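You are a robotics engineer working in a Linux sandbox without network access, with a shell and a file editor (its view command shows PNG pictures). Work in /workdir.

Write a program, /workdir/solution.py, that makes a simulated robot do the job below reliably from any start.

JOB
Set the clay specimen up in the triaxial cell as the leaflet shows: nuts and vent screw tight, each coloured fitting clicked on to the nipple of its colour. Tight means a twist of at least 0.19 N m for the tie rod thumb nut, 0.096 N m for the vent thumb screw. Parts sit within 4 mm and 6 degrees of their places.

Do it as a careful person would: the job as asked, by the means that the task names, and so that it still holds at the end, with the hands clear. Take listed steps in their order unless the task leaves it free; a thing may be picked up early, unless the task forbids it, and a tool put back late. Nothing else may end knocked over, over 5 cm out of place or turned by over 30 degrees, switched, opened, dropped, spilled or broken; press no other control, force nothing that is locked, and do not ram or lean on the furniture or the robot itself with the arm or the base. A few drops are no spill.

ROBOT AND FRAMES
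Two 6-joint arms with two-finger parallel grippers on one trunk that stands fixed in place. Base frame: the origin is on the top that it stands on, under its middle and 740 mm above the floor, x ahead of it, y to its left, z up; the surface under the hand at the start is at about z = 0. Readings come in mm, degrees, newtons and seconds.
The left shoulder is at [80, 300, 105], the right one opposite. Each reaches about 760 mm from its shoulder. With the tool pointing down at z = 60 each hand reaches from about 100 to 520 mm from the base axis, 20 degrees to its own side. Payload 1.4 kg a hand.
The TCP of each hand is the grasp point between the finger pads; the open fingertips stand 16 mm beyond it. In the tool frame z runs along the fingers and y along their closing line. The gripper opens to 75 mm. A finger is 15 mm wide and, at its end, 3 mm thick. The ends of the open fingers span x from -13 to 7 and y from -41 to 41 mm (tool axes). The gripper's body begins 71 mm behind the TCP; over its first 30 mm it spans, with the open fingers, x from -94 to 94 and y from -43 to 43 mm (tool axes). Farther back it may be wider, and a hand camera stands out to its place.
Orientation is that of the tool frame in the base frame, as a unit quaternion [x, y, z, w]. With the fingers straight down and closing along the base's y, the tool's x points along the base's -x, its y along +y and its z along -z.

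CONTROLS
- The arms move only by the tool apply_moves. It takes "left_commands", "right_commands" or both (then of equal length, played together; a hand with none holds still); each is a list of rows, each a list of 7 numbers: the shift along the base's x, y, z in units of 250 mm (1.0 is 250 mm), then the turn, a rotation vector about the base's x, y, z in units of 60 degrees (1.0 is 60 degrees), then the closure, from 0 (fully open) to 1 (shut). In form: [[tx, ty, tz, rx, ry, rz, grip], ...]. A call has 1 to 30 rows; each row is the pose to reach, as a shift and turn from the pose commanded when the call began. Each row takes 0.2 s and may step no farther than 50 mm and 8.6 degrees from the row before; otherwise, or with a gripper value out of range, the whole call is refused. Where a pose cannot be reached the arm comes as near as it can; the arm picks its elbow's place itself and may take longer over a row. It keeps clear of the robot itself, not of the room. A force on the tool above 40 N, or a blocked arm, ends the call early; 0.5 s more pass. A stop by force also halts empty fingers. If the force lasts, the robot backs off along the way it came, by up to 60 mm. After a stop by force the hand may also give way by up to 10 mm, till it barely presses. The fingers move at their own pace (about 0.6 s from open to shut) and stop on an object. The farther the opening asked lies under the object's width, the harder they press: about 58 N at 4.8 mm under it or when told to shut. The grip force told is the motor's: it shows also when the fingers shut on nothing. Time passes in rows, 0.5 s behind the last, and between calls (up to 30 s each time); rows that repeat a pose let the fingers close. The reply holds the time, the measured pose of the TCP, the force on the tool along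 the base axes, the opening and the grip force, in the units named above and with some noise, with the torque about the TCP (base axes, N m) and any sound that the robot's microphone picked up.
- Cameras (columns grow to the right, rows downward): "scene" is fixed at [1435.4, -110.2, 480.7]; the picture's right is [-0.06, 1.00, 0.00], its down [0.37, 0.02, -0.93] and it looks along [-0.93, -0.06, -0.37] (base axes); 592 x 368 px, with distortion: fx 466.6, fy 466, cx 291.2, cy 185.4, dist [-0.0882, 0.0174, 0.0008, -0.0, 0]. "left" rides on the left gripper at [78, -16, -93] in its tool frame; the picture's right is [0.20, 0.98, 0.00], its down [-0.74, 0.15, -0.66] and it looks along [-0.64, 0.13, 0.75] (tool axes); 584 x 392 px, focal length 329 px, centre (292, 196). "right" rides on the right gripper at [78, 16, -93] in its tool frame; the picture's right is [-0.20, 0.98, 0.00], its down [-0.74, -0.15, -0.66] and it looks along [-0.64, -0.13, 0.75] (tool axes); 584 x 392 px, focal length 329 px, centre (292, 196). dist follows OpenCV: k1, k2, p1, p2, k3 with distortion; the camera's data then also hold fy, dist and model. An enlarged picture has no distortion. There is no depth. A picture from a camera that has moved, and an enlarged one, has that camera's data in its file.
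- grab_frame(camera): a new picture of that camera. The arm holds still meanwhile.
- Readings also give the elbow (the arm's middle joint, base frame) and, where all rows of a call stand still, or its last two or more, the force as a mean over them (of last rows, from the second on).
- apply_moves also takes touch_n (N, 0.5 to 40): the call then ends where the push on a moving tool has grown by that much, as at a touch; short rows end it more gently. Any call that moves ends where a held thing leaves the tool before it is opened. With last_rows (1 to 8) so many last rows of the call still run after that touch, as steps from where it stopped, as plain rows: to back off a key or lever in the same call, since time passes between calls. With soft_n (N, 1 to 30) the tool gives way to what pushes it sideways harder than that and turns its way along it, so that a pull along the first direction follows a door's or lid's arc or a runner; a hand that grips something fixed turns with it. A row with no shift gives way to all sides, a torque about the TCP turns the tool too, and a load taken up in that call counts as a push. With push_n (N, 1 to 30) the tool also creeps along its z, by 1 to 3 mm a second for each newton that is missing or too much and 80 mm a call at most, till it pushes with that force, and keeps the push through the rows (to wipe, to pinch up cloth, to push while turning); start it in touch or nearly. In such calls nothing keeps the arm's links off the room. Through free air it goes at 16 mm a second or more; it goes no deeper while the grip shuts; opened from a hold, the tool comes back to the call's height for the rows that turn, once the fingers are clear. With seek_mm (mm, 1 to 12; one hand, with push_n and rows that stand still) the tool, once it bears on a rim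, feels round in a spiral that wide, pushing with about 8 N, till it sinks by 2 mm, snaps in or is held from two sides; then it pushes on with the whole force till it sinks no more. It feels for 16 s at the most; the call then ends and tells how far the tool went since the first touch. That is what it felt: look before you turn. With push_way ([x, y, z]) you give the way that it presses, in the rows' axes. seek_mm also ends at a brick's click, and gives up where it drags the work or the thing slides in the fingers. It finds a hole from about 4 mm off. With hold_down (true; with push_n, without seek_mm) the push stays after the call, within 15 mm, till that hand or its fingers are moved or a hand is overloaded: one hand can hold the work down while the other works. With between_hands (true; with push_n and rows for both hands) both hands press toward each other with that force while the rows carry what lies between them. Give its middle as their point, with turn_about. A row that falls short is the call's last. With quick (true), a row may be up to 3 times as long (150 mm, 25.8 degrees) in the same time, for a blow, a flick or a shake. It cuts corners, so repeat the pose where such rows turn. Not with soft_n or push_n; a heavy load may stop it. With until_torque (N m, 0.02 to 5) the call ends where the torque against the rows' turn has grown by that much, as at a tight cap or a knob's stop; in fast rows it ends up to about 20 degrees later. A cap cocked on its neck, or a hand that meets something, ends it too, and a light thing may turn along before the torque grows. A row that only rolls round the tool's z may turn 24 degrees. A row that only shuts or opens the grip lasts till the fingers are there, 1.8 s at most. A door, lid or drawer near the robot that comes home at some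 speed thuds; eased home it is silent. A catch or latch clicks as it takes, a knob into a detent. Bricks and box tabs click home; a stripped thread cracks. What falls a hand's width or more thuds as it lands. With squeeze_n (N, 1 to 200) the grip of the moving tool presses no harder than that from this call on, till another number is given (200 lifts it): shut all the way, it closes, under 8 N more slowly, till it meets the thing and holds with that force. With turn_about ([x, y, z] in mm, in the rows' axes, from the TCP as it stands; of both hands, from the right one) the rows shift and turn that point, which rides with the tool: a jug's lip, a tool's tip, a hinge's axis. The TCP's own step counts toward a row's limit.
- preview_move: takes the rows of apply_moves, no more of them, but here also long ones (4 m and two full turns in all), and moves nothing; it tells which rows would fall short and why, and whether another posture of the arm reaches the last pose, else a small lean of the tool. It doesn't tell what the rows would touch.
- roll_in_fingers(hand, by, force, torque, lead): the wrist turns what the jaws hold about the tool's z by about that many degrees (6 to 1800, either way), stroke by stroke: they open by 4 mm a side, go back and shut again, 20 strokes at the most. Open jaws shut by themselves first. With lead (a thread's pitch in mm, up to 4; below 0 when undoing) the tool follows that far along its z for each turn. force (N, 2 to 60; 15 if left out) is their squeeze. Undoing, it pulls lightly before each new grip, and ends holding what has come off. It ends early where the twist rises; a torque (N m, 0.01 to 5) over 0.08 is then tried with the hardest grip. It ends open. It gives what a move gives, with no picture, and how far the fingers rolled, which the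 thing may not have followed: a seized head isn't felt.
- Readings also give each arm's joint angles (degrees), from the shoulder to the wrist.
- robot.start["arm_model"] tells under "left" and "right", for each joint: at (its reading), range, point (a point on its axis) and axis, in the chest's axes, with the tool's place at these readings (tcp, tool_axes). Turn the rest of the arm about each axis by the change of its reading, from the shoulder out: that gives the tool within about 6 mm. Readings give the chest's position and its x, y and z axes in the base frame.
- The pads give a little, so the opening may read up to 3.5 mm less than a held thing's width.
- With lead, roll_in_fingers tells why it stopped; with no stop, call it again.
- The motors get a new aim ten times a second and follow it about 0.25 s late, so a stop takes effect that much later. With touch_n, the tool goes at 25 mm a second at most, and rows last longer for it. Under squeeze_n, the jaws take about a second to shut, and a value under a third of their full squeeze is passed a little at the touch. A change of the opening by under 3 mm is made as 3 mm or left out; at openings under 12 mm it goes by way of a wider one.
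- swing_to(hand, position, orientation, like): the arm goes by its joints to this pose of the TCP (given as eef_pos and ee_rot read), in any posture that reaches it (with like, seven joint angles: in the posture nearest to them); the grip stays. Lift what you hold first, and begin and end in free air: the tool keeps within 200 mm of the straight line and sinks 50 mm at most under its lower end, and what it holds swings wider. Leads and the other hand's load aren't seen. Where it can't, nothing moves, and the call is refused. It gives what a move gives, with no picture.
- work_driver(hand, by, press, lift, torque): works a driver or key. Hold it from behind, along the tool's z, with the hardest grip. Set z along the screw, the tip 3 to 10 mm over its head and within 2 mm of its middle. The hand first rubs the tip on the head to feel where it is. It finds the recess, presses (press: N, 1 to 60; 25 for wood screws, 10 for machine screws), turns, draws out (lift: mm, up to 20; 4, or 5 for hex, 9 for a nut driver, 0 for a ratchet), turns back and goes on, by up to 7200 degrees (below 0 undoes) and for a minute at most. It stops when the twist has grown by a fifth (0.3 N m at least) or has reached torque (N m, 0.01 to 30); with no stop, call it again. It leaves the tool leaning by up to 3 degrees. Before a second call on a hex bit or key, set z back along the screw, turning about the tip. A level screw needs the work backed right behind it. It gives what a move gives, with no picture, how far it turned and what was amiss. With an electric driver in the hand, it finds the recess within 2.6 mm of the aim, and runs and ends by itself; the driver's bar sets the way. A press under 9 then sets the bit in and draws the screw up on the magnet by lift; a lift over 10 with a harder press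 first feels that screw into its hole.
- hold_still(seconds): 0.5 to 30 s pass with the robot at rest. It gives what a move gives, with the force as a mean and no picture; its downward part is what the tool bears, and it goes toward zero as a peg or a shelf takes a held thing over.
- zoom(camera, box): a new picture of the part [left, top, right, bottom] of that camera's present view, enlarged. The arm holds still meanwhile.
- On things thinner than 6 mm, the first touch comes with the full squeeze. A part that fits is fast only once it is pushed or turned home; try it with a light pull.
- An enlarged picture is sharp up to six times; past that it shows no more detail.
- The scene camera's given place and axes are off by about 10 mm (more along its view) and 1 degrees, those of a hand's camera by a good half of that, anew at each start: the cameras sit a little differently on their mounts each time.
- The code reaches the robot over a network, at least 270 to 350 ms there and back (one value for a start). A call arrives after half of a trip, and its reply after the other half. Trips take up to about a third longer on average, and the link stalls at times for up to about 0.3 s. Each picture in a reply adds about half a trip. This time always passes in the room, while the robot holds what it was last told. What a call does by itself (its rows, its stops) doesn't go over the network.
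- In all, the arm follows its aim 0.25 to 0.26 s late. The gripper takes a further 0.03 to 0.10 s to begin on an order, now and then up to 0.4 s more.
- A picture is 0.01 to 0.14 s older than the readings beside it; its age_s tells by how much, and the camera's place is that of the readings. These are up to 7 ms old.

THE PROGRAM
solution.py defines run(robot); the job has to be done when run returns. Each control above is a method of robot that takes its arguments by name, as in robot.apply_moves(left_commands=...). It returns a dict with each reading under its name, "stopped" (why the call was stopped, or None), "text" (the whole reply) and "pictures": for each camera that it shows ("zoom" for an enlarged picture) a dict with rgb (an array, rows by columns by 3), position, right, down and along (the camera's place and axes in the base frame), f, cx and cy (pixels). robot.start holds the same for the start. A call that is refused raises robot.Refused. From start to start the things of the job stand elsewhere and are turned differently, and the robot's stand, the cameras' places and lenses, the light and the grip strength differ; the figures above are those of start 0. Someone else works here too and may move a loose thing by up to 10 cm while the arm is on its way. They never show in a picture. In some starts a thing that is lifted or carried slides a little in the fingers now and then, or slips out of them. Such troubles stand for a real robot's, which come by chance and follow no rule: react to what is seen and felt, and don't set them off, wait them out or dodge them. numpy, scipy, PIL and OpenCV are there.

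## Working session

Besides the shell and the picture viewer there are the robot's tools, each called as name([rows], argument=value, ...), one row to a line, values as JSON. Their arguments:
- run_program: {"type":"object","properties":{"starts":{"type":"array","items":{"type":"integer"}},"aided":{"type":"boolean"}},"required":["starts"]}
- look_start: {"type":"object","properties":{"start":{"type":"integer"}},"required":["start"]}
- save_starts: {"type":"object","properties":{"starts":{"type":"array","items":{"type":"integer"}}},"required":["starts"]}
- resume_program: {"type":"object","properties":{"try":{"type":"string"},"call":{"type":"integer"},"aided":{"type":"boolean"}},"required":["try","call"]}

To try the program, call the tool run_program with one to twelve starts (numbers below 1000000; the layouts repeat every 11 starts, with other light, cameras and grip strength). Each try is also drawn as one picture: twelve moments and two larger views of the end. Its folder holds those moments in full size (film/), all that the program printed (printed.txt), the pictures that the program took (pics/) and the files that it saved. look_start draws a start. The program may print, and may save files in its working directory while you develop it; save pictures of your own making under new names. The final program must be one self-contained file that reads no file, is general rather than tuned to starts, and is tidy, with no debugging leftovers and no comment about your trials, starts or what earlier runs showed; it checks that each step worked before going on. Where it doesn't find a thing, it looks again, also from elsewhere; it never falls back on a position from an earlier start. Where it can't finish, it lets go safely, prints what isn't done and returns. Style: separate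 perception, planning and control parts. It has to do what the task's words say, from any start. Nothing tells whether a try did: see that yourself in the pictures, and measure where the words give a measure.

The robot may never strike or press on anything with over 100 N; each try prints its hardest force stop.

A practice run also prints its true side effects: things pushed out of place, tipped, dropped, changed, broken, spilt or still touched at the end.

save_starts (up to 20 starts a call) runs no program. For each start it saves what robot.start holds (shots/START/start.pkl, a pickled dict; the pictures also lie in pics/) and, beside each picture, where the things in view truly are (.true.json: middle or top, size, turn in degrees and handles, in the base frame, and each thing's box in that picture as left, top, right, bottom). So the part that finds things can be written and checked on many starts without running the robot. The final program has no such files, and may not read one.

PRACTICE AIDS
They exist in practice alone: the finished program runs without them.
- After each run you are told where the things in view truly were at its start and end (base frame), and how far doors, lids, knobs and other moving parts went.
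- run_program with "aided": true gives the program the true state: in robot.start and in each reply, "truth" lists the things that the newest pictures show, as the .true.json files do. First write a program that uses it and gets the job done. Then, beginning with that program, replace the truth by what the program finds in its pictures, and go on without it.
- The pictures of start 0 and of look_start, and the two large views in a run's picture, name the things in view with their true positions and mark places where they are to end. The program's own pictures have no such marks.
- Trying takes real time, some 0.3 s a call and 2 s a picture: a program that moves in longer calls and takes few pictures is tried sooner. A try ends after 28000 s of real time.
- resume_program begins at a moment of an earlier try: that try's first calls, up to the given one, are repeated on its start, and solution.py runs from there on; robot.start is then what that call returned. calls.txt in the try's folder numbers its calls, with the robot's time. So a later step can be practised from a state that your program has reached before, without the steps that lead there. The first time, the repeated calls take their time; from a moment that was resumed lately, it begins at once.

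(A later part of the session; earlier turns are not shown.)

```bash
cd /workdir; cat src/j_job.py; cat dev/tracer.py
```

```text
# =====================================================================================
# The job, in the leaflet's order
# =====================================================================================
TRIES = 6
MISHAPS = (Trouble, ArithmeticError, LookupError, TypeError, ValueError, cv2.error)  # a fit or a plan may break down, too


class Job(Skills):
    """The steps. Each can be begun again after a trouble."""

    def __init__(self, robot):
        super().__init__(robot)
        self.seated, self.unseen, self.rest_home, self.failures = {}, [], None, 0

    def steps(self):
        rods = range(len(RODS))
        return [
            ('finding the parts', self.find_parts),
            *((f'the {colour} fitting', self.connect, colour) for colour in ('red', 'blue', 'yellow')),
            ('setting the chamber aside', self.park, 'chamber'),
            ('setting the specimen aside', self.park, 'specimen'),
            ('setting the loading pad aside', self.park_pad),
            ('the lower disc', self.pile_disc, PEDESTAL_TOP),
            ('the specimen', self.pile, 'specimen', PEDESTAL_TOP + 8),
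            ('the upper disc', self.pile_disc, PEDESTAL_TOP + 84),
            ('the loading pad', self.pile, 'pad', PEDESTAL_TOP + 92),
            ('putting the disc rest back', self.return_rest),
            ('the chamber', self.set_chamber),
            ('the head', self.set_head),
            *((f'washer {rod + 1}', self.set_washer, rod) for rod in rods),
            *(step for rod in rods for step in ((f'starting nut {rod + 1}', self.start_nut, rod),
                                                (f'running nut {rod + 1} down', self.run_nut, rod))),
            ('tightening the nuts', self.tighten_nuts),
            ('starting the vent screw', self.start_vent),
            ('running the vent screw down', self.run_vent),
            ('tightening the vent screw', self.tighten_vent),
            ('the ram', self.set_ram),
        ]

    def carry_out(self, step, *arguments):
        """Tries a step till it works; after every second trouble with a new grip."""
        for self.failures in range(TRIES):
            try:
                return step(*arguments)
            except MISHAPS as trouble:
                if self.failures == TRIES - 1:
                    raise
                with suppress(*MISHAPS):
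                    self.stop_watching()
                    for arm in (self.right, self.left):
                        if arm.load and (self.failures % 2 or isinstance(trouble, BadHold)):
                            self.put_back(arm)

    def seat(self, at, **how):
        return Seat(Pose(None, at), self.plan.named('base'), **how)

    def top(self):
        return self.plan.named('base').pose((0, 0, ROD_TOP - 8))

    def watch_top(self):
        """After repeated troubles the left arm stays away, as it may be what hinders the right one."""
        if self.failures % 3 < 2:
            self.watch(self.top())

    def bring(self, arm, name, seat):
        """Has the arm hold a loose part of this name, gripped so that it can go to the seat."""
        if arm.load is None:
            loose = [body for body in self.sight.bodies if body.name == name and body not in self.seated.values()]
            loose = [body for body in loose if body.lost] or loose
            body = loose[0] if len(loose) == 1 else max(loose, key=lambda body: self.plan.grip(arm, body, [seat])[0])
            self.fetch(arm, body, lambda: self.plan.grip(arm, body, [seat]))
        return arm.load

    def install(self, name, seat, put, height=3.0):
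        """Has `put` take a part to its seat, unless one has got there before, and looks whether it is there."""
        def on_seat(part):
            off = part.pose.pos - seat.pose.pos
            stands = part is not arm.load and not part.lost and not part.tipped
            return part.name == name and stands and norm(off[:2]) < 3.3 and abs(off[2]) < height

        arm = self.right
        body = next(filter(on_seat, self.sight.bodies), None) or put(name, seat)
        doubt = spread(1.5, (1, 1, 0.5 * body.shape.turns))
        for _ in range(2):
            if self.look(arm, body.middle, np.clip(body.shape.extent + 25, 50, 95), body, doubt):
                break
            arm.line(raised(arm.pose, 15, 10))
        else:
            try:
                self.find_again(arm, body)
            except Trouble:
                body.lost = False
                self.unseen.append(name)
        if not on_seat(body):
            body.lost = True
            raise Trouble(f'the {name} is not on its seat')
        self.seated[name, tuple(seat.local.pos)] = body

    def occupant(self, name, seat):
        return self.seated[name, tuple(seat.local.pos)]

    def find_parts(self):
        self.sight.bodies.clear()
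        doubtful = self.sight.survey()
        self.plan.mark_table()
        self.insist(self.plan.named('base') not in doubtful, 'the cell base')
        for arm in (self.right, self.left):
            self.calibrate(arm)
        for body in doubtful:
            if body.name != 'leaflet':
                self.find_again(self.left if body.name in NIPPLES else self.right, body)
        self.plan.mark_table()
        self.rest_home = self.plan.named('rest').pose

    def calibrate(self, arm):
        """Learns an arm's errors from pictures of the base out of different postures."""
        arm.model = ArmModel(arm.side)
        arm.locate()
        arm.model.learn(arm.joints, arm.factors, arm.read, np.linalg.inv(spread((4, 4, 2), 100)))
        shots = []
        for posture in self.plan.calibration(arm):
            self.travel(arm, posture, 35, 42)
            arm.pause(0.5)
            shots.append((self.sight.hand_view(arm), arm.joints, arm.slack))
        self.insist(self.sight.learn_mount(arm, [view for view, _, _ in shots]), 'a finger')
        self.insist(self.sight.learn_arm(arm, shots) >= 4, 'the cell base')
        if arm is self.right:
            self.stand_aside(arm)

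    def connect(self, colour):
        arm, seat = self.left, self.seat((*NIPPLES[colour], NIPPLE_FOOT), way=((0, -2), (0, 35)))
        if colour not in self.seated:
            body, mouth = self.bring(arm, colour, seat), NIPPLE_TOP - NIPPLE_FOOT
            tool = self.way_to(arm, seat)
            self.go(arm, tool(mouth + 20))
            self.check_hold(arm)
            self.insert(arm, seat, tool, mouth, 55)
            self.descend(arm, tool, 2)
            self.click(arm, tool)
            self.seated[colour] = body
        if arm.load:
            self.leave(arm, seat)
        if len(self.seated) == len(NIPPLES):
            self.stand_aside(arm)

    def park(self, name, spots=None):
        """Stands a part where it is not in the way, or on the best of the spots that a function gives."""
        arm, body = self.right, self.plan.named(name)
        spots = spots or (lambda: self.plan.parking(arm, body))
        if arm.load is None:
            seat = self.fetch(arm, body, lambda: self.plan.grip(arm, body, spots()))
        else:
            seats = self.plan.parking(arm, body)
            seat = seats[self.failures % len(seats)]
        self.stand(arm, seat)
        self.plan.parked.append(body)

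    def park_pad(self):
        """Frees the post by which the rest is slid."""
        arm, pad = self.right, self.plan.named('pad')
        if arm.load is not pad:
            if pad.at_home and self.plan.reach(arm, pad) < 0.15 + 0.1 * self.failures:
                self.swing_rest()
            if arm.load:
                self.put_back(arm)
        self.park('pad')

    def swing_rest(self):
        """Hooks the ram behind the rest, where the fingers do not reach, and swings its near end in."""
        arm, rest = self.right, self.plan.named('rest')
        self.bring(arm, 'ram', Seat(self.plan.named('ram').pose))
        self.go(arm, raised(self.plan.hook(arm, rest)[0][0], 25, 40))
        self.check_hold(arm)
        self.insist(self.look(arm, rest.pose((70, -10, 15)), 70, rest, spread((1, 1, 0), (0, 0, 1))), 'the disc rest')
        path, goal = self.plan.hook(arm, rest)
        arm.line(raised(path[0], 0, 16), 6)
        for up in (16, 16, 14, 12, 10, 8, 6, 4, 2, 0):
            arm.steer(raised(path[0], 0, up))
        arm.follow(arm.postures(path), 4)
        arm.line(raised(arm.pose, -8, 40), 10)
        rest.place(goal)
        self.relocate(rest)

    def relocate(self, rest):
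        if not self.look(self.right, rest.pose((35, 0, 15)), 90, rest, spread((4, 4, 0), (0, 0, 4))):
            self.find_again(self.right, rest)

    def slide_rest(self, choose):
        arm, rest, post = self.right, self.plan.named('rest'), Pose(None, HOLDS['rest'].at)
        goal = self.fetch(arm, rest, choose)
        path = [between(rest.pose @ post, goal @ post, share) @ (arm.held @ post).inverse()
                for share in np.linspace(0, 1, 16)[1:]]
        try:
            arm.follow(arm.postures(path), 6, hold=1)
            arm.settle(path[-1], 2.0, 3)
        finally:
            if arm.load:
                self.release(arm, Seat(goal), 18)
        arm.line(raised(arm.pose, 12, 36), 10)
        self.relocate(rest)

    def return_rest(self):
        rest = self.plan.named('rest')
        if np.any(np.greater(apart(rest.pose, self.rest_home), (25, 14))):
            self.slide_rest(lambda: self.plan.slide_back(self.right, rest, self.rest_home))
        if np.any(np.greater(apart(rest.pose, self.rest_home), (43, 24))):
            raise Trouble('the disc rest is not back in its place')

    def pile_disc(self, height):
        arm, rest = self.right, self.plan.named('rest')
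        hardest = min((self.plan.reach(arm, disc) for disc in rest.family(self.sight.bodies)[1:]), default=np.inf)
        if arm.load is None and hardest < 0.3 + 0.2 * self.failures:
            self.slide_rest(lambda: self.plan.slide_in(arm, rest))
        self.pile('disc', height)

    def pile(self, name, height):
        seat = self.seat((0, 0, height), way=((0, -2), (0, 12), (50, 20), (105, 22)), gate=210)
        self.install(name, seat, self.put_on_pile)

    def put_on_pile(self, name, seat):
        self.bring(self.right, name, seat)
        return self.stack(self.right, seat)

    def set_chamber(self):
        seat = self.seat((0, 0, PLATE_TOP), way=((0, 0), (0, 40), (0, ROD_TOP - PLATE_TOP + 21)))
        self.install('chamber', seat, self.put_chamber)

    def put_chamber(self, name, seat):
        arm, clear, mouth = self.right, ROD_TOP - PLATE_TOP + 16, SPIGOT_TOP - PLATE_TOP
        self.bring(arm, name, seat)
        tool = self.way_to(arm, seat)
        self.go(arm, tool(clear))
        self.watch_top()
        arm.settle(tool(clear), 1.5)
        if self.eye:
            self.insist(self.look(arm, self.top() + 25 * UP, 110), 'the cell')
        arm.settle(tool(clear - 3), 1.5)
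        for up in np.arange(clear - 10, mouth + 12, -8):
            arm.steer(tool(up), 0.3)
            self.check_free(arm, tool(up))
        self.insert(arm, seat, tool, mouth, 90)
        self.bear_down(arm, tool, 6, 5.5)
        return self.leave(arm, seat)

    def set_head(self):
        height = PLATE_TOP + CHAMBER_HEIGHT
        self.install('head', self.seat((0, 0, height), way=((0, 0), (0, ROD_TOP - height + 18)), keyed=True), self.put_head)

    def put_head(self, name, seat):
        arm, head, lever = self.right, self.plan.named(name), (25, 25, 58)
        if arm.load is None and self.plan.grip(arm, head, [seat])[0] < 0.2:
            self.park(name, lambda: self.plan.stopovers(arm, head, seat))
        tool = self.start_on(name, seat, ROD_TOP - seat.local.pos[2], 90, lever)
        self.descend(arm, tool, 0, lever=lever)
        self.bear_down(arm, tool, 2)
        return self.leave(arm, seat)

    def start_on(self, name, seat, mouth, half=45, lever=(8, 8, 3)):
        """Fetches a part and starts it on the rods or in its hole; gives its way."""
        arm = self.right
        self.bring(arm, name, seat)
        tool = self.way_to(arm, seat)
        self.go(arm, tool(mouth + 17))
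        self.watch_top()
        self.check_hold(arm)
        self.insert(arm, seat, tool, mouth, half, lever)
        return tool

    def rod_seat(self, rod, height):
        return self.seat((*RODS[rod], height), way=((0, 18), (0, ROD_TOP - height + 18)))

    def set_washer(self, rod):
        self.install('washer', self.rod_seat(rod, HEAD_TOP), self.put_washer)

    def put_washer(self, name, seat):
        arm, mouth = self.right, ROD_TOP - HEAD_TOP
        tool = self.start_on(name, seat, mouth)
        self.descend(arm, tool, 5)
        seen = self.look(arm, seat.pose.pos + 8 * UP, 45)
        if not seen or norm(arm.miss(tool(5)) * (1, 1, 0.6)) > 4:
            arm.line(tool(mouth + 14), 6)
            raise BadHold('the washer is not on its rod')
        body = self.release(arm, seat)
        body.place(seat.pose)
        arm.line(raised(arm.pose, 0, 36), 10)
        return body

    def put_screw(self, name, seat):
        """Starts a nut or the vent screw and turns it a little under a light push, so that its thread takes."""
        arm, (mouth, height) = self.right, THREADS[name][:2]
        tool, foot = self.start_on(name, seat, mouth), seat.pose.pos
        self.descend(arm, tool, height)
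        with suppress(Stopped):
            arm.press(tool(height), 2.5)
            poses = [tool(height).turned(turn * DEG * UP, foot) for turn in self.plan.free_turn(arm, tool(height), foot)]
            arm.play([arm.pressing(pose, 2.5) for pose in poses])
            arm.press(poses[-1], 0)
        return self.leave(arm, seat, height)

    def start_nut(self, rod):
        self.install('nut', self.rod_seat(rod, NUT_SEAT), self.put_screw, 11)

    def run_nut(self, rod):
        """A nut that bears on the head before the others are near it would tip the head."""
        seat = self.rod_seat(rod, NUT_SEAT)
        self.run_down(self.right, self.occupant('nut', seat), seat, 0.5)

    def tighten_all(self, screws):
        """Goes round the screws until each is found tight at the first turn."""
        for _ in range(4):
            tight = []
            for body in screws:
                tight.append(self.tighten(self.right, body))
                self.rise_from(self.right, body)
            if all(tight):
                return
        raise Trouble(f'the {screws[0].name} does not stay tight')

    def tighten_nuts(self):
        self.tighten_all([self.occupant('nut', self.rod_seat(rod, NUT_SEAT)) for rod in (2, 1, 0)])

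    def vent_seat(self):
        return self.seat((*VENT_HOLE, HEAD_TOP - 8), way=((0, 3), (0, 28)))

    def start_vent(self):
        self.install('vent screw', self.vent_seat(), self.put_screw, 7.5)

    def run_vent(self):
        self.run_down(self.right, self.plan.named('vent screw'), self.vent_seat(), 0.1)

    def tighten_vent(self):
        self.tighten_all([self.plan.named('vent screw')])

    def set_ram(self):
        self.install('ram', self.seat((0, 0, RAM_FOOT), way=((0, 0), (0, BOSS_MOUTH - RAM_FOOT + 18))), self.put_ram)

    def put_ram(self, name, seat):
        arm, tool = self.right, self.start_on(name, seat, BOSS_MOUTH - RAM_FOOT)
        self.descend(arm, tool, 0)
        self.bear_down(arm, tool, 1.5)
        return self.leave(arm, seat)

    def withdraw(self):
        """Puts down whatever is still in a hand, and takes both arms out of the way."""
        for arm in (self.right, self.left):
            with suppress(*MISHAPS):
                if arm.load:
                    self.put_back(arm)
            with suppress(*MISHAPS):
                if arm.load:
                    self.stand(arm, self.plan.parking(arm, arm.load)[0], np.inf)
            with suppress(*MISHAPS):
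                self.stand_aside(arm)


def run(robot):
    job = Job(robot)
    steps = job.steps()
    for done, (_, *step) in enumerate(steps):
        try:
            job.carry_out(*step)
        except MISHAPS as trouble:
            print(f'Stopped: {trouble}. Not done:', ', '.join(name for name, *_ in steps[done:]))
            break
    job.withdraw()
    if job.unseen:
        print('Put in place, but not seen there afterwards:', ', '.join(job.unseen))
"""dev only: logs a run to /workdir/logs/<run>/ ; mode by start number"""
import fcntl,os,sys,re,time,pickle,traceback,io
import sol
from sol import *
np.set_printoptions(precision=1,suppress=True,linewidth=250)
RUN=os.path.basename(os.getcwd()); START=int(RUN.split('start')[-1]) if 'start' in RUN else 0
D='/workdir/logs/'+RUN; LOG=None; J=None; R=None; N=0
def log(*a):
    LOG.write(' '.join(map(str,a))+'\n'); LOG.flush()
class Proxy:
    def __init__(s,r): s.r,s.start,s.Refused,s.n,s.clock,s.pics,s.truth,s.last=r,r.start,r.Refused,0,0,[],None,None
    def __getattr__(s,name):
        f=getattr(s.r,name)
        def g(**k):
            try: rep=f(**k)
            except s.Refused as e: log('  REFUSED',name,e); raise
            s.n+=1; s.clock=rep.get('clock',s.clock)
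            if rep.get('truth') and k.get('camera')=='scene': s.truth=rep['truth']
            if name in('zoom','grab_frame'): s.pics.append((s.n,{c:{a:b for a,b in p.items() if a!='rgb'} for c,p in rep['pictures'].items()}))
            else:
                s.last=rep
                odd=[l for l in rep.get('text','').splitlines() if not l.startswith(('left_','right_','chest','clock','stops so','truth','left joints','right joints')) and l.strip()]
                if odd or rep.get('stopped'): log(f'  call{s.n} t{s.clock:.0f}',(' | '.join(odd) or rep.get('stopped')).replace('; the commanded pose is now the measured one','')[:260])
            return rep
        return g
class Pk(pickle.Pickler):
    def persistent_id(s,o):
        if o is R: return('robot',)
        if isinstance(o,Shape): return SID.get(id(o))
        if isinstance(o,np.ndarray) and o.ndim==3 and o.size>1e5: return('img',o.shape)
SID={id(v):(n,k) for n in('SHAPES','FINGERS','PALMS') for k,v in getattr(sol,n).items()}; SID.update({id(v):('LINKS',k) for k,v in enumerate(LINKS)})
def state(args):
    b=io.BytesIO(); Pk(b).dump((J,args)); return b.getvalue()
TN={'base':'cell base','disc':'disc','specimen':'specimen','pad':'pad','chamber':'chamber','head':'head','ram':'ram','nut':'nut','vent screw':'vent','red':'coupler','blue':'coupler','yellow':'sensor'}
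def err(b):
    if not R.truth or b.name not in TN: return ''
    c=[np.array(t['centre'],float) for t in R.truth if TN[b.name] in t['name']]
    h=[t['size'][2] for t in R.truth if TN[b.name] in t['name']]
    if not c: return ''
    p=b.pose((0,-27.5*(b.name=='base'),0)); e=min((p+b.pose.axis*z/2-x for x,z in zip(c,h)),key=norm)
    return f'E{e}'
def six(a,b):
    return f'{b.pos-a.pos}{turn_of(b.rot@a.rot.T)/DEG}'
MER=[]
bf=Sight.best_fit
def best_fit(*a):
    m=bf(*a); MER.append(m); return m
Sight.best_fit=staticmethod(best_fit)
DEPTH=0
def seeing(name):
    f=getattr(Sight,name)
    def g(s,*a,**k):
        global N,DEPTH
        if DEPTH: return f(s,*a,**k)
        N+=1; st=state((name,a,k)); R.pics.clear(); MER.clear(); arm=a[0] if a else None
        tgt=a[3] if name=='look' and len(a)>3 else a[1] if name=='search' else None
        before={x:x.pose for x in s.bodies}; h0=arm and arm.pose; g0=arm and arm.load and arm.held; t=time.process_time(); DEPTH+=1
        lock=open(f'/workdir/logs/lock{os.getpid()%3}','w')
        if name in('survey','search'): fcntl.flock(lock,fcntl.LOCK_EX)
        try: r=f(s,*a,**k)
        finally: lock.close(); DEPTH-=1; pickle.dump((st,list(R.pics)),open(f'{D}/{N}.pkl','wb'))
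        o=f'  {name}#{N} c{R.n} {r if isinstance(r,(bool,np.bool_)) else ""} {np.round(MER,2).tolist()} {time.process_time()-t:.0f}s'
        if name in('look','place_hand'): o+=' hand'+six(h0,arm.pose)
        if arm and arm.load: o+=f' grasp{arm.pose.rot@(arm.held.pos-g0.pos)}{arm.pose.rot@turn_of(arm.held.rot@g0.rot.T)/DEG}'+(err(arm.load) if name=='look' else '')
        if tgt: o+=f' {tgt.name}{tgt.pose.pos-before[tgt].pos}{wrap(tgt.pose.yaw-before[tgt].yaw)/DEG:.0f}'+err(tgt)
        if name=='survey': o+=' doubtful '+str([b.name for b in r])+' '+' '.join(b.name+err(b) for b in s.bodies if b.parent is None and b.name in TN)
        log(o); return r
    setattr(Sight,name,g)
for n in('look','in_hand','place_hand','search','survey'): seeing(n)
def after(cls,name,show):
    raw=cls.__dict__[name]; f=getattr(cls,name)
    def g(*a,**k):
        r=f(*a,**k); o=show(a,r)
        if o: log('  '+o)
        return r
    setattr(cls,name,staticmethod(g) if isinstance(raw,staticmethod) else g)
def gs(r): return 'NONE' if r[1] is None else f'{r[0]:.2f} az{r[1].azimuth:.0f} t{r[1].tilt}'
def force(arm): return np.array(R.last.get(arm.side+'_ft_force'))
TR=[]
def tr():
    o=' '.join(TR); TR.clear(); return o
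def miss(arm):
    w=arm.model.chain(arm.wanted)[0]; return -arm.miss(w)
after(Arm,'steer',lambda a,r:TR.append('%.1f,%.1f,%.1f'%tuple(miss(a[0]))))
after(Arm,'settle',lambda a,r:f'settle {r:.1f} '+tr()[-60:])
after(Arm,'grip',lambda a,r:a[1]==0 and f'shut {a[0].opening:.1f} miss{miss(a[0])} F{R.last[a[0].side+"_gripper_force"]}')
after(Arm,'press',lambda a,r:f'press {a[2]} miss{miss(a[0])} F{force(a[0])} tilt{np.arccos(-a[0].pose.axis[2])/DEG:.0f}/{np.arccos(-a[1].axis[2])/DEG:.0f} '+tr())
after(Sight,'centre_on_trunk',lambda a,r:None)
after(Sight,'learn_arm',lambda a,r:f'learnt {r} elbow {a[1].model.elbow_limit:.0f}')
after(Skills,'close_on',lambda a,r:f'close_on {a[2].body.name} az{a[2].azimuth:.0f} t{a[2].tilt} {r}')
after(Skills,'insert',lambda a,r:'insert '+tr())
after(Skills,'feel_for_hole',lambda a,r:f'FEEL {r} miss{miss(a[0])} after '+tr())
after(Skills,'descend',lambda a,r:'descend '+tr())
after(Skills,'stack',lambda a,r:'left '+tr())
after(Skills,'release',lambda a,r:f'released {r.name} at {r.pose.pos} off{r.pose.pos-a[1].pose.pos} t{R.clock:.0f}')
after(Skills,'travel',lambda a,r:f'at {a[1].side[0]}{a[1].pose.pos} miss{miss(a[1])} c{R.n} w{a[1].opening:.1f} '+tr())
after(Skills,'gauge',lambda a,r:f'z {a[2].pose.pos[2]:.2f}')
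after(Skills,'tighten',lambda a,r:f'TIGHT {r}')
after(Skills,'put_back',lambda a,r:'PUT BACK')
after(Sight,'learn_mount',lambda a,r:f'mount {r} '+six(camera_mount(a[0].side),a[0].camera.local))
after(Planner,'slide',lambda a,r:'slide '+gs(r)+(f' {a[2].pose.pos[:2]},{a[2].pose.yaw/DEG:.0f}->{r[2].pos[:2]},{r[2].yaw/DEG:.0f}' if r[2] else ''))
after(Planner,'arc',lambda a,r:f'arc {r and tuple(map(int,r))}')
g0_=Arm.grip
def grip(s,o,*a,**k):
    if sys._getframe(1).f_code.co_name=='tighten' and o: log(f'  twist {s.torque[2]:.2f} miss{miss(s)} az{bearing(ahead(s.pose))/DEG:.0f}')
    return g0_(s,o,*a,**k)
Arm.grip=grip
def carry_out(s,step,*a):
    def f(*a):
        log(f'## {step.__name__}{a} try{s.failures} t{R.clock:.0f} c{R.n} real{time.time()-T0:.0f}')
        open(f'{D}/step{R.n}.pkl','wb').write(state(None))
        try: return step(*a)
        except Trouble as e: log('  !!!',e,'>'.join(f.name for f in traceback.extract_tb(e.__traceback__)[1:] if f.name!='g'),tr()); raise
    return co(s,f,*a)
co=Job.carry_out; Job.carry_out=carry_out
ini=Job.__init__
def init(s,r):
    global J
    ini(s,r); J=s
Job.__init__=init
def run(robot,choose=None):
    global LOG,R,T0
    os.makedirs(D,exist_ok=True); LOG=open(D+'/log.txt','w'); R=Proxy(robot); T0=time.time()
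    if choose:
        st=Job.steps; Job.steps=lambda s:choose(s,st(s),START)
    try: sol.run(R)
    except Exception: log(traceback.format_exc()); print('crash')
    log(f'## end t{R.clock:.0f} c{R.n} real{time.time()-T0:.0f} cpu{time.process_time():.0f}')
```

```bash
cd /workdir; cat dev/dry3.py; cat dev/t5.py; cat dev/launch.py; cat dev/ch1.py
```

```text
"""dry run with parts dropped at every step"""
import sys; sys.path.insert(0,'/workdir/dev')
import dry2
from dry2 import *
def fa(s,a,b): b.lost=False
Skills.find_again=fa
seed=int(next((x[2:] for x in sys.argv if x.startswith('-s')),0))
pk=Skills.pick; S={}
def pick(s,arm,grip):
    r=pk(s,arm,grip); b=grip.body
    if r and S['on'] and b.name not in('rest','head','chamber'):
        S['on']=False; arm.part_with(None); others=[o for o in s.sight.bodies if o is not b]
        while 1:
            lean=rng.choice([*LEANS.get(b.name,(0,)),LEANS.get(b.name,(0,))[0]]); se=Search([],[b],others,lean)
            p=se.grounded(np.r_[arm.pose.pos[:2]+rng.normal(0,45,2),0,0][None])[0]
            b.place(upright(p[:3],rng.uniform(0,7))@se.rest)
            sk=b.pose(b.shape.skin)
            if s.plan.clearance(sk,[b]).min()>-1.5 and s.plan.inland(p)>-30: break
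        gaps={o:o.shape.gap(o.pose.inverse()([b.footprint]),12) for o in others if o.name in FLAT_TOP}
        b.attach(min(gaps,key=gaps.get) if p[2]>3 else None); b.lost=True
        OUT.clear(); OUT.append(f'DROP {lean} {p[:3].round()} h{bearing(b.pose.axis)/DEG:.0f}'); arm.opening=0
        raise Trouble('slip')
    return r
Skills.pick=pick
wrap_(Skills,'make_handy',lambda s,a,r:OUT.append('HANDY'))
wrap_(Skills,'put_back',lambda s,a,r:OUT.append('BACK'))
for s in [int(x) for x in sys.argv[1:] if x[0]!='-']:
    J=setup(s); rng=np.random.default_rng(s+100*seed); print('== layout',s%11)
    for name,step,*args in J.steps()[1:]:
        if any(w in name for w in('running','tighten')): continue
        t=time.process_time(); OUT.clear(); err=''; S['on']=True
        def f(*a):
            try: step(*a)
            except Exception as e:
                if str(e)!='slip': OUT.append('!'+str(e)); 
                if not isinstance(e,Trouble): traceback.print_exc()
                raise
        state={b:(b.local,b.parent) for b in J.sight.bodies}
        try: J.carry_out(f,*args)
        except Exception as e: err='FAILED'
        if V or err or any(o[0]=='!' for o in OUT): print(f"  {name[-14:]}: {time.process_time()-t:.0f}s"," ".join(OUT)[:170],err,flush=True)
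        if err:
            for b,(l,p) in state.items(): b.local,b.parent,b.lost=l,p,False
            J.left.load=J.right.load=None; S['on']=False; J.carry_out(step,*args)
import sys; sys.path.insert(0,'/workdir/dev')
from dry2 import *
for lay in (12,13):
  J=setup(lay); P=J.plan
  for name,arm,p,lean,h in (('nut',J.right,(235,9,8),180,0),('nut',J.right,(219,102,8),90,1),('blue',J.left,(425,160,0),180,0),('red',J.left,(198,215,8),90,105),('specimen',J.right,(621,-87,0),90,176)):
    b=P.named(name); old=b.local,b.parent; b.place(upright(p,h*DEG)@resting(b.shape,lean))
    pl=P.handy_places(arm,b); G=[g[0] for g in P.grips(arm,b,True) if g]
    print(lay,name,len(pl),[(round(e,2),g.azimuth,g.tilt) for e,g in G])
    for e,g in G[:5]:
        if pl:
            sp=P.seat_space(arm,b,pl[0]); t=pl[0].tool(g.held,0); q=arm.model.solve(t)
            print('   tilt',round(np.arccos(-t.axis[2])/DEG),round(t.rot[2,0],1),'corner',t(CORNER)[2].round(1),'room',round(arm.model.room(q)),'gap',q is not None and round(sp.gap(q,20),1),max(P.way_in(sp,x,g.held)[0] for x in pl))
    b.local,b.parent=old
"""python3 launch.py [choose-file]: freezes sol.py + tracer.py and writes solution.py"""
import sys,os,shutil,time,subprocess
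subprocess.run(['python3','/workdir/dev/build.py'])
d='/workdir/dev/frozen/'+time.strftime('%d%H%M%S'); os.makedirs(d)
for f in('sol.py','tracer.py'): shutil.copy('/workdir/dev/'+f,d)
ch=open(sys.argv[1]).read() if len(sys.argv)>1 else 'choose=None\n'
open('/workdir/solution.py','w').write(f"import os; os.environ['OMP_NUM_THREADS']='1'\nimport sys; sys.path.insert(0,'{d}')\nimport tracer\nfrom sol import *\n{ch}\ndef run(robot): tracer.run(robot,choose)\n")
subprocess.run(['python3','-c','import solution'],cwd='/workdir'); print(d)
def choose(job,steps,start):
    names=[s[0] for s in steps]; m=start//110
    if m==0: return steps[:names.index('setting the chamber aside')]
    if m==1: return steps[:1]+steps[4:names.index('the chamber')]
    if m==2: return steps[:1]+steps[names.index('the chamber'):]
    return steps
```

```bash
cd /workdir; cat src/h_arm.py; cat src/b_parts.py | sed -n '1,180p'
```

```text
# =====================================================================================
# Control: one arm
# =====================================================================================
class Stopped(Trouble):
    """The robot ended a move early."""


class Arm:
    """Moves one arm to true poses and keeps the frames of its links and hand up to date.

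    The joints are springs, so a force is made by aiming past the wanted posture.
    """
    PLAY = np.array([0.13, 0.05, 0.05, 0.05, 0.05, 0.05])
    STIFFNESS = np.array([80.0, 80, 80, 10, 10, 10]) * DEG
    FRICTION = np.array([0.15, 0.4, 0.15, 0.25, 0.25, 0.15])
    RELUCTANCE = np.array([1.0, 2.0, 1.3, 0.35, 0.35, 0.2])

    def __init__(self, robot, side):
        self.robot, self.side = robot, side
        self.model = ArmModel(side)
        self.hand = Frame(Pose())
        self.camera, self.grasp = Frame(camera_mount(side), self.hand), Frame(Pose(), self.hand)
        self.fingers = [Body('finger', FINGERS[sign], Pose(), self.hand) for sign in FINGERS]
        self.palm = Body('palm', PALMS[side], Pose(), self.hand)
        self.links = [Body('link', shape, Pose()) for shape in LINKS]
        self.load, self.width, self.weight = None, 0.0, 0.0
        self.origin, self.first_grasp = None, None
        self.push, self.bias, self.slack = np.zeros(6), np.zeros(6), np.zeros(6)
        self.closure, self.joints, self.heard = 0.0, None, ''
        self.note(robot.start)
        self.aim, self.wanted, self.in_step = self.joints, self.posture, False

    def note(self, reply):
        """Takes in the readings of a reply."""
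        def value(name):
            return np.array(reply[f'{self.side}_{name}'], float)

        self.read = Pose(Rotation.from_quat(value('ee_rot')).as_matrix(), value('eef_pos'))
        joints = np.delete(value('joint angles'), 2)
        rough = tool_pose(self.side, joints)
        slopes = tool_slopes(self.side, joints) / ArmModel.UNITS[:, None]
        miss = np.r_[self.read.pos - rough.pos, turn_of(self.read.rot @ rough.rot.T) / DEG]
        joints += np.linalg.solve(slopes.T @ slopes + np.eye(6), slopes.T @ miss)
        if self.joints is not None:
            self.slack = np.clip(self.slack + (joints - self.joints) / self.PLAY, -1, 1)
        self.joints, self.text = joints, reply.get('text', '')
        self.heard += ''.join(line for line in self.text.splitlines() if line.startswith('heard'))
        self.torque, self.opening = value('ft_torque'), float(value('gripper_width'))
        for finger, sign in zip(self.fingers, FINGERS):
            finger.local = Pose(None, (0, sign * self.opening / 2, 0))
        self.locate()

    def locate(self):
        self.factors = self.model.factors(self.joints, self.slack, self.weight, self.push)
        self.posture = self.model.true_joints(self.joints, self.factors)
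        self.hand.local, points, _ = self.model.chain(self.posture)
        for link, start, end in zip(self.links, points[1:], points[2:]):
            link.local = Pose(rot_of(turn_between(UP, end - start)), start)

    def forget(self):
        """Drops the last picture's correction of the hand's frame."""
        self.model.trim = Pose()
        self.locate()

    def believe(self):
        """Keeps the correction that a fit made to the hand's frame, for the moves nearby."""
        self.model.trim = Pose()
        self.model.trim = self.model.chain(self.posture)[0].inverse() @ self.pose

    @property
    def pose(self):
        return self.hand.local

    @property
    def held(self):
        """The load's pose in the tool's frame."""
        return self.grasp.local @ self.load.local

    @property
    def point(self):
        """The load's foot, or else the pads' lower corner, in the tool's frame."""
        return self.held(HOLDS[self.load.name].at) if self.load else CORNER

    def call(self, control, **arguments):
        try:
            reply = control(**arguments)
        except self.robot.Refused as refusal:
            raise Trouble(f'the robot refused a move ({refusal})') from refusal
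        self.note(reply)
        return reply

    def play(self, aims, closures=None, **options):
        """Plays joint aims as rows."""
        closures = [self.closure] * len(aims) if closures is None else closures
        for first in range(0, len(aims), 30):
            start, rows = tool_pose(self.side, self.aim), []
            for joints, self.closure in zip(aims[first:first + 30], closures[first:]):
                pose = tool_pose(self.side, joints)
                rows.append([*((pose.pos - start.pos) / 250), *(turn_of(pose.rot @ start.rot.T) / (60 * DEG)),
                             self.closure])
            reply = self.call(self.robot.apply_moves, **{self.side + '_commands': rows}, **options)
            self.aim = joints
            stopped = reply.get('stopped') or 'out of reach' in self.text and 'a pose was out of reach'
            if stopped:
                self.aim, self.wanted, self.in_step = self.joints, self.posture, False
                self.push, self.bias = np.zeros(6), np.zeros(6)
                self.pause(1.0)
                raise Stopped(stopped)
            self.feel_load()

    def pause(self, seconds):
        self.call(self.robot.hold_still, seconds=seconds)
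        self.feel_load()

    def feel_load(self):
        """A load that has slipped out has to be looked for, beginning on the table under the hand."""
        if self.load and self.opening < self.width - min(3, self.width / 2):
            body = self.part_with(None)
            body.place(upright(body.middle * (1, 1, 0), body.pose.yaw))
            body.lost = True
            raise Trouble(f'the {body.name} slipped out of the fingers')

    def paced(self, aims, pace):
        """Rows about `pace` millimetres apart that lead from the present aim through the given ones."""
        way = [self.aim]
        for joints in aims:
            way += list(np.linspace(way[-1], joints, 2 + int(np.abs(joints - way[-1]).max() / 1.5))[1:])
        poses = [tool_pose(self.side, joints) for joints in way]
        marks = np.cumsum([0] + [max(distance, 5.5 * angle) + 1e-9 for distance, angle in map(apart, poses, poses[1:])])
        places = np.linspace(0, marks[-1], 2 + int(marks[-1] / pace))[1:]
        return list(np.transpose([np.interp(places, marks, column) for column in np.transpose(way)]))

    def resync(self):
        """After a stop the robot's aim is unknown; a swing in free air sets it anew."""
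        if not self.in_step:
            pose = tool_pose(self.side, self.joints)
            self.aim, self.in_step = self.joints, True
            self.call(self.robot.swing_to, hand=self.side, position=pose.pos.tolist(),
                      orientation=Rotation.from_matrix(pose.rot).as_quat().tolist(),
                      like=np.insert(self.joints, 2, 0).tolist())

    def aim_for(self, posture):
        """The aim at which the arm stands in a true posture, bearing its load and its push."""
        middle = self.held(self.load.shape.middle) if self.load else CORNER
        burden = levers(self.side, posture, middle)[:, 2] * 9.81 * self.weight
        return self.model.reading(posture, self.weight, self.push) + (burden + self.push) / self.STIFFNESS + self.bias

    def posture_for(self, pose):
        """The true posture for a pose. Where that is too far off, the tool leans outward a little."""
        crosswise = unit(np.cross(pose.pos - arm_root(self.side), UP))
        for lean in range(13):
            posture = self.model.solve(pose.turned(lean * DEG * crosswise, pose(self.point)))
            if self.model.room(posture) > -4:
                return posture
        raise Trouble(f'the {self.side} arm does not reach that far')

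    def postures(self, poses):
        return [self.posture_for(pose) for pose in poses]

    def follow(self, postures, pace, hold=0):
        """Goes through true postures, ending a little past the last to make up for friction."""
        self.bias, self.push, self.wanted = np.zeros(6), np.zeros(6), postures[-1]
        aims = [self.aim_for(posture) for posture in postures]
        self.bias = self.FRICTION * np.clip(aims[-1] - (aims[-2] if len(aims) > 1 else self.aim), -1, 1)
        rows = self.paced(aims[:-1] + [aims[-1] + self.bias], pace)
        self.play(rows + rows[-1:] * hold)

    def line(self, pose, pace=12.0, hold=0):
        """Moves the tool in a straight line."""
        distance, angle = apart(self.pose, pose)
        shares = np.linspace(0, 1, 2 + int(max(distance, 5 * angle) / 10))[1:]
        self.follow(self.postures([between(self.pose, pose, share) for share in shares]), pace, hold)

    def steer(self, pose, height=0.4, lever=(8, 8, 3), point=None):
        """One step to a pose, leaning against the error that friction left in the last step.

        An error in height counts `height` times, and a turn by its `lever` in millimetres.
        """
        point = self.point if point is None else point
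        wanted, weights = self.model.chain(self.wanted)[0], np.r_[1, 1, height, lever]
        miss = weights * np.r_[wanted(point) - self.pose(point), turn_of(wanted.rot @ self.pose.rot.T)]
        slopes = weights[:, None] * tool_slopes(self.side, self.posture, point)
        step = np.linalg.solve(slopes.T @ slopes + np.diag(self.RELUCTANCE ** 2), slopes.T @ miss)
        self.bias, self.wanted = np.clip(self.bias + 0.6 * step, -2, 2), self.posture_for(pose)
        self.play(self.paced([self.aim_for(self.wanted)], 10))

    def miss(self, pose):
        return pose(self.point) - self.pose(self.point)

    def settle(self, pose, within=0.8, tries=5, **weights):
        """Steers to a pose a few millimetres off and tells how far from it the arm stays."""
        for _ in range(tries):
            if norm(self.miss(pose) * (1, 1, 0.6)) < within:
                break
            self.steer(pose, **weights)
        return norm(self.miss(pose))

    def pressing(self, pose, force):
        """The aim at which the tool, if it is held up in this pose, presses down with this force."""
        self.wanted = self.posture_for(pose)
        self.push = -force * levers(self.side, self.wanted, self.point)[:, 2]
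        return self.aim_for(self.wanted)

    def press(self, pose, force, hold=1):
        self.bias = np.zeros(6)
        rows = self.paced([self.pressing(pose, force)], 12)
        self.play(rows + rows[-1:] * hold)

    def grip(self, opening, squeeze=FULL_SQUEEZE, hold=3):
        self.closure = closure_for(opening)
        self.play([self.aim] * hold, squeeze_n=squeeze)

    def take(self, body, point):
        """Notes that the fingers have shut on a body at this point."""
        self.origin = Bed(body.pose) if body.tipped else Seat(body.pose)
        self.origin.attach(body.parent)
        forward = unit(np.cross(self.pose.rot[:, 1], body.pose.axis))
        self.grasp.place(Pose(np.c_[forward, np.cross(body.pose.axis, forward), body.pose.axis], point))
        body.attach(self.grasp)
        seen = self.grasp.local
        squared = rot_of(turn_between(seen.rot[:, 1], (0, 1, 0))) @ seen.rot
        self.grasp.local = self.first_grasp = Pose(squared, seen.pos * (1, 0, 1))
        self.load, self.width, self.weight = body, self.opening, HOLDS[body.name].weight

    def part_with(self, parent):
        """Notes that the load now rests on a body, or on the table."""
        body, self.load, self.weight = self.load, None, 0.0
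        body.attach(parent)
        return body


def closure_for(opening):
    return float(np.clip(1 - opening / FULL_OPENING, 0, 1))


# =====================================================================================
# The parts. Each has its origin at the middle of its foot and z along its axis.
# =====================================================================================
PLATE_TOP, SPIGOT_TOP, PEDESTAL_TOP, ROD_TOP = 22.0, 29.0, 38.0, 198.0
RODS = [58.0 * heading(a * DEG)[:2] for a in (90, 210, 330)]
NIPPLES = {'yellow': (52.0, -102.0), 'blue': (0.0, -102.0), 'red': (-52.0, -102.0)}
NIPPLE_FOOT, NIPPLE_TOP = 26.5, 39.5
VENT_HOLE = (0.0, -33.0)
HEAD_THICK, BOSS_TOP = 13.0, 35.0
CHAMBER_HEIGHT = 142.0
HEAD_TOP = PLATE_TOP + CHAMBER_HEIGHT + HEAD_THICK
NUT_SEAT = HEAD_TOP + 3
RAM_FOOT, BOSS_MOUTH = PEDESTAL_TOP + 108, HEAD_TOP - HEAD_THICK + BOSS_TOP
FITTING_HEIGHT = {'yellow': 50.0, 'blue': 34.0, 'red': 34.0}
FLAT_TOP = {'base': PLATE_TOP, 'tray': 8.0, 'rest': 8.0, 'head': HEAD_THICK}

# What the base and the two boards carry, and where.
CARRIED = {
    'base': [('rods', (0, 0, 0))],
    'rest': [('disc', (-70, 0, 16)), ('disc', (0, 0, 16)), ('pad', (70, 0, 16))],
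    'tray': [*(('nut', (x, 0, 8)) for x in (-60, 0, 60)), *(('washer', (x, -70, 17.3)) for x in (-60, 0, 60)),
             ('ram', (120, 0, 8)), ('vent screw', (120, -70, 12.5))],
}

# Logarithms of red over green, blue over green and brightness, each less that of the table.
COLOURS = {
    'table': (0, 0, 0), 'glass': (-0.03, 0.06, -0.25), 'grey': (0.12, 0.09, 0.05), 'white': (0.14, 0.05, 0.35),
    'steel': (0.12, 0.03, -0.1), 'dark': (0.11, 0.08, -1.0), 'wood': (0.3, -0.27, 0.05), 'brass': (0.3, -0.55, -0.5),
    'clay': (0.62, -0.2, -0.85), 'red': (1.05, -0.02, -0.65), 'blue': (-0.3, 0.52, -0.45),
    'yellow': (0.24, -1.1, -0.3), 'paper': (0.14, 0.04, 0.17),
}


def base_shape():
    """The cell's base, with its origin under the pedestal and the nipples towards -y."""
    shape = Shape().box((-79.7, -135.0, 0), (79.7, 79.7, PLATE_TOP))
    shape.drum(38.2, PLATE_TOP, SPIGOT_TOP - 2, rims=(True, False))
    shape.drum(18.8, SPIGOT_TOP, PEDESTAL_TOP - 0.3)
    for colour, at in NIPPLES.items():
        shape.rim(15.1, PLATE_TOP, at).drum(8.9, PLATE_TOP, NIPPLE_FOOT - 0.2, at)
        shape.drum(3.8, NIPPLE_FOOT, NIPPLE_TOP - 1.2, at, rims=(False, True))
        shape.paint(colour, ring(12.5, PLATE_TOP + 0.5, at, 6))
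    shape.paint('grey', grid((-70, 70), (-70, 0, 70), PLATE_TOP + 0.5))
    return shape.paint('grey', grid((-26, 26), (-125, -70), PLATE_TOP + 0.5)).paint('blue', ring(32, SPIGOT_TOP))


def rods_shape():
    shape = Shape()
    for at in RODS:
        shape.drum(3.85, PLATE_TOP, ROD_TOP - 0.3, at, rims=(True, False))
    return shape


def head_shape():
    shape = Shape(turns=True).drum(69.8, 0.2, HEAD_THICK - 0.2).drum(14.9, HEAD_THICK, BOSS_TOP - 0.3)
    shape.rim(6.1, BOSS_TOP).rim(3.1, HEAD_THICK, VENT_HOLE)
    for at in RODS:
        shape.rim(4.45, HEAD_THICK, at)
    shape.paint('blue', ring(62, HEAD_THICK, count=12)).paint('blue', ring(44, HEAD_THICK))
    return shape.paint('brass', column(24, 28))


def fitting_shape(colour):
    top = FITTING_HEIGHT[colour] - 1.4
    shape = Shape().drum(10.5, 0.2, 14.4).drum(10.5, 15.4, top)
    shape.drum(8.9, top, top + 1.4, rims=(False, True), outline=False)
    return shape.paint(colour, column(20, top)).paint(colour, ring(8, top, count=6)).paint(colour, ring(8, 19, count=6))


def chamber_shape():
    shape = Shape(opaque=False).drum(45.0, 0, CHAMBER_HEIGHT, bore=39.0).rim(39.0, 0).rim(39.0, CHAMBER_HEIGHT)
    return shape.paint('glass', ring(40, 0)).paint('glass', ring(40, 35)).paint('glass', ring(40, 75))


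def tray_shape():
    """The board that carries the washers, nuts, ram and vent screw, with its origin amid the nuts."""
    shape = Shape().box((-88.0, -100.0, 0), (150.0, 30.0, 8.0))
    shape.drum(16.0, 8, 38, (120, 0)).drum(14.0, 8, 19.7, (120, -70))
    return shape.paint('wood', grid((-82, -30, 30, 90, 144), (-94, -35, 24), 8))


def leaflet_shape():
    """The leaning board and the room over its foot, with its face towards -y."""
    corners = [(x, y, z) for x in (-210, 210) for y, z in ((-92, 0), (55, 265), (68, 265), (96, 0))]
    shape = Shape().block(corners)
    shape.lines = [(np.array(corners[a], float), np.array(corners[b], float))
                   for a, b in ((0, 1), (4, 5), (0, 4), (1, 5), (0, 3))]
    shape.paint('paper', [(x, -92 + 0.555 * z, z) for x in (-200, -70, 70, 200) for z in (8, 130, 255)])
    shape.paint('paper', grid(np.linspace(-200, 200, 6), -88, 8)).paint('paper', grid(-202, (-20, 30, 80), 0))
    return shape.paint('table', grid(np.linspace(-200, 200, 6), -112, 0)).paint('table', grid(-228, (-85, -30, 30, 85), 0))


def rest_shape():
    shape = Shape().box((-100, -30, 0), (100, 30, 8))
    for x in (-70, 0, 70):
        shape.drum(13.0, 8, 16, (x, 0), rims=(True, False))
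    return shape.paint('wood', grid((-95, -35, 35, 95), (-24, 24), 8))


SHAPES = {
    'base': base_shape(),
    'rods': rods_shape(),
    'head': head_shape(),
    'chamber': chamber_shape(),
    'disc': Shape().drum(18.9, 0.1, 7.9).paint('grey', ring(14, 8)),
    'specimen': Shape().drum(18.9, 0.2, 75.8).paint('clay', ring(16, 3) + ring(16, 38) + ring(16, 76)),
    'pad': Shape().drum(18.9, 0.2, 13.5).drum(10.7, 13.5, 15.8, rims=(False, True)).paint('white', ring(16, 13.5)),
    'washer': Shape().drum(10.8, 0.1, 2.9).rim(4.7, 3.0).paint('steel', ring(8, 3)),
    'nut': (Shape().drum(13.15, 6.1, 15.5).drum(8.0, 0.1, 6.1, rims=(True, False)).rim(4.4, 16.0)
            .paint('brass', ring(10, 15.5))),
    'ram': Shape().drum(6.0, 0, 76.0, rims=(False, False)).drum(11.0, 76.0, 89.8).paint('steel', column(45, 89)),
    'vent screw': (Shape().drum(6.0, 8.0, 34.0, rims=(False, False)).drum(10.85, 34.0, 44.8)
                   .paint('dark', ring(8, 44.8))),
    'rest': rest_shape(),
    'leaflet': leaflet_shape(),
    'trunk': Shape().drum(50, 0, 45).drum(24, 45, 900, rims=(False, False), outline=False),
    'arm foot': Shape().drum(95, 0, 5).drum(48, 0, 150).paint('dark', ring(48, 50)),
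    'tray': tray_shape(),
    **{colour: fitting_shape(colour) for colour in NIPPLES},
}

# The angles in degrees between its axis and the vertical at which a part that has fallen may come to rest.
LEANS = {'specimen': (90,), 'pad': (90, 180), 'nut': (90, 180), 'ram': (86.2,), 'vent screw': (79.4, 180),
         **{colour: (90, 180) for colour in NIPPLES}}


def resting(shape, lean):
    """A part's pose at such an angle, in an upright frame under its middle."""
    if not lean:
        return Pose()
    rot = rot_y(lean * DEG)
    lowest = min(z * rot[2, 2] - radius * rot[0, 2] for _, _, radius, *ends, _ in shape.drums for z in ends)
    return Pose(rot, (-rot[0, 2] * shape.middle[2], 0, -lowest))


class Hold(NamedTuple):
    """How a kind of part is gripped."""
    low: float        # height of the pads' lower corners over the part's foot
    width: float      # what lies between the pads
    opening: float
    squeeze: float    # newtons
    weight: float     # kilograms
    tilts: tuple      # of the tool from straight down, in degrees, the best first
    lift: float = 40.0
    off: float = 0.0  # from the part's axis to the grip, along the closing line
    at: tuple = (0.0, 0.0, 0.0)  # where that axis is
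    depth: float = 0.0           # by which the part is in or on its holder at first
    waist: float = 0.0           # where along its axis it is gripped when it has tipped over


FULL_SQUEEZE = 200.0
HOLDS = {
    **{colour: Hold(height - 24, 20.8, 40, FULL_SQUEEZE, 0.03, (20, 24, 28, 32, 36, 40, 44, 48), waist=height - 10)
       for colour, height in FITTING_HEIGHT.items()},
    'chamber': Hold(129, 9, 28, FULL_SQUEEZE, 0.27, (55, 59, 51), 30, off=42),
    'specimen': Hold(50, 38, 56, 6, 0.16, (55, 51, 47, 59, 43), waist=42),
    'disc': Hold(2.2, 38, 54, 15, 0.02, (43, 45, 47, 49, 51, 41, 38)),
    'pad': Hold(6, 38, 54, 15, 0.03, (43, 46, 48, 50, 52, 40, 37), waist=12),
    'rest': Hold(9.5, 26, 44, 25, 0.0, (44, 47, 49, 51, 52, 40), 0, at=(70.0, 0.0, 0.0)),
    'head': Hold(16, 30, 50, FULL_SQUEEZE, 0.5, (48, 50, 45, 52, 42)),
    'washer': Hold(-3, 21.6, 36, 20, 0.0, (38, 34, 42), depth=6),
    'nut': Hold(6.5, 26.3, 42, 20, 0.02, (42, 45, 38, 34, 48, 30), waist=13.5),
    'vent screw': Hold(35.5, 20.5, 40, 20, 0.02, (45, 41, 49, 37, 33), depth=7.2, waist=42),
    'ram': Hold(78.5, 22, 40, 25, 0.1, (45, 49, 41, 53, 37), 50, depth=30, waist=85),
}


class Thread(NamedTuple):
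    """How a nut or screw goes on. Heights are those of its foot over its seat."""
    mouth: float    # where it meets its counterpart
    start: float    # where the thread takes
    pitch: float
    tight: float    # newton metres that the job asks for
    squeeze: float  # newtons with which the fingers give that twist without slipping


THREADS = {'nut': Thread(ROD_TOP - NUT_SEAT, 7.0, 1.25, 0.19, FULL_SQUEEZE), 'vent screw': Thread(8.0, 5.8, 1.0, 0.096, 40)}
TWIST_TO_SPARE = 0.08
```

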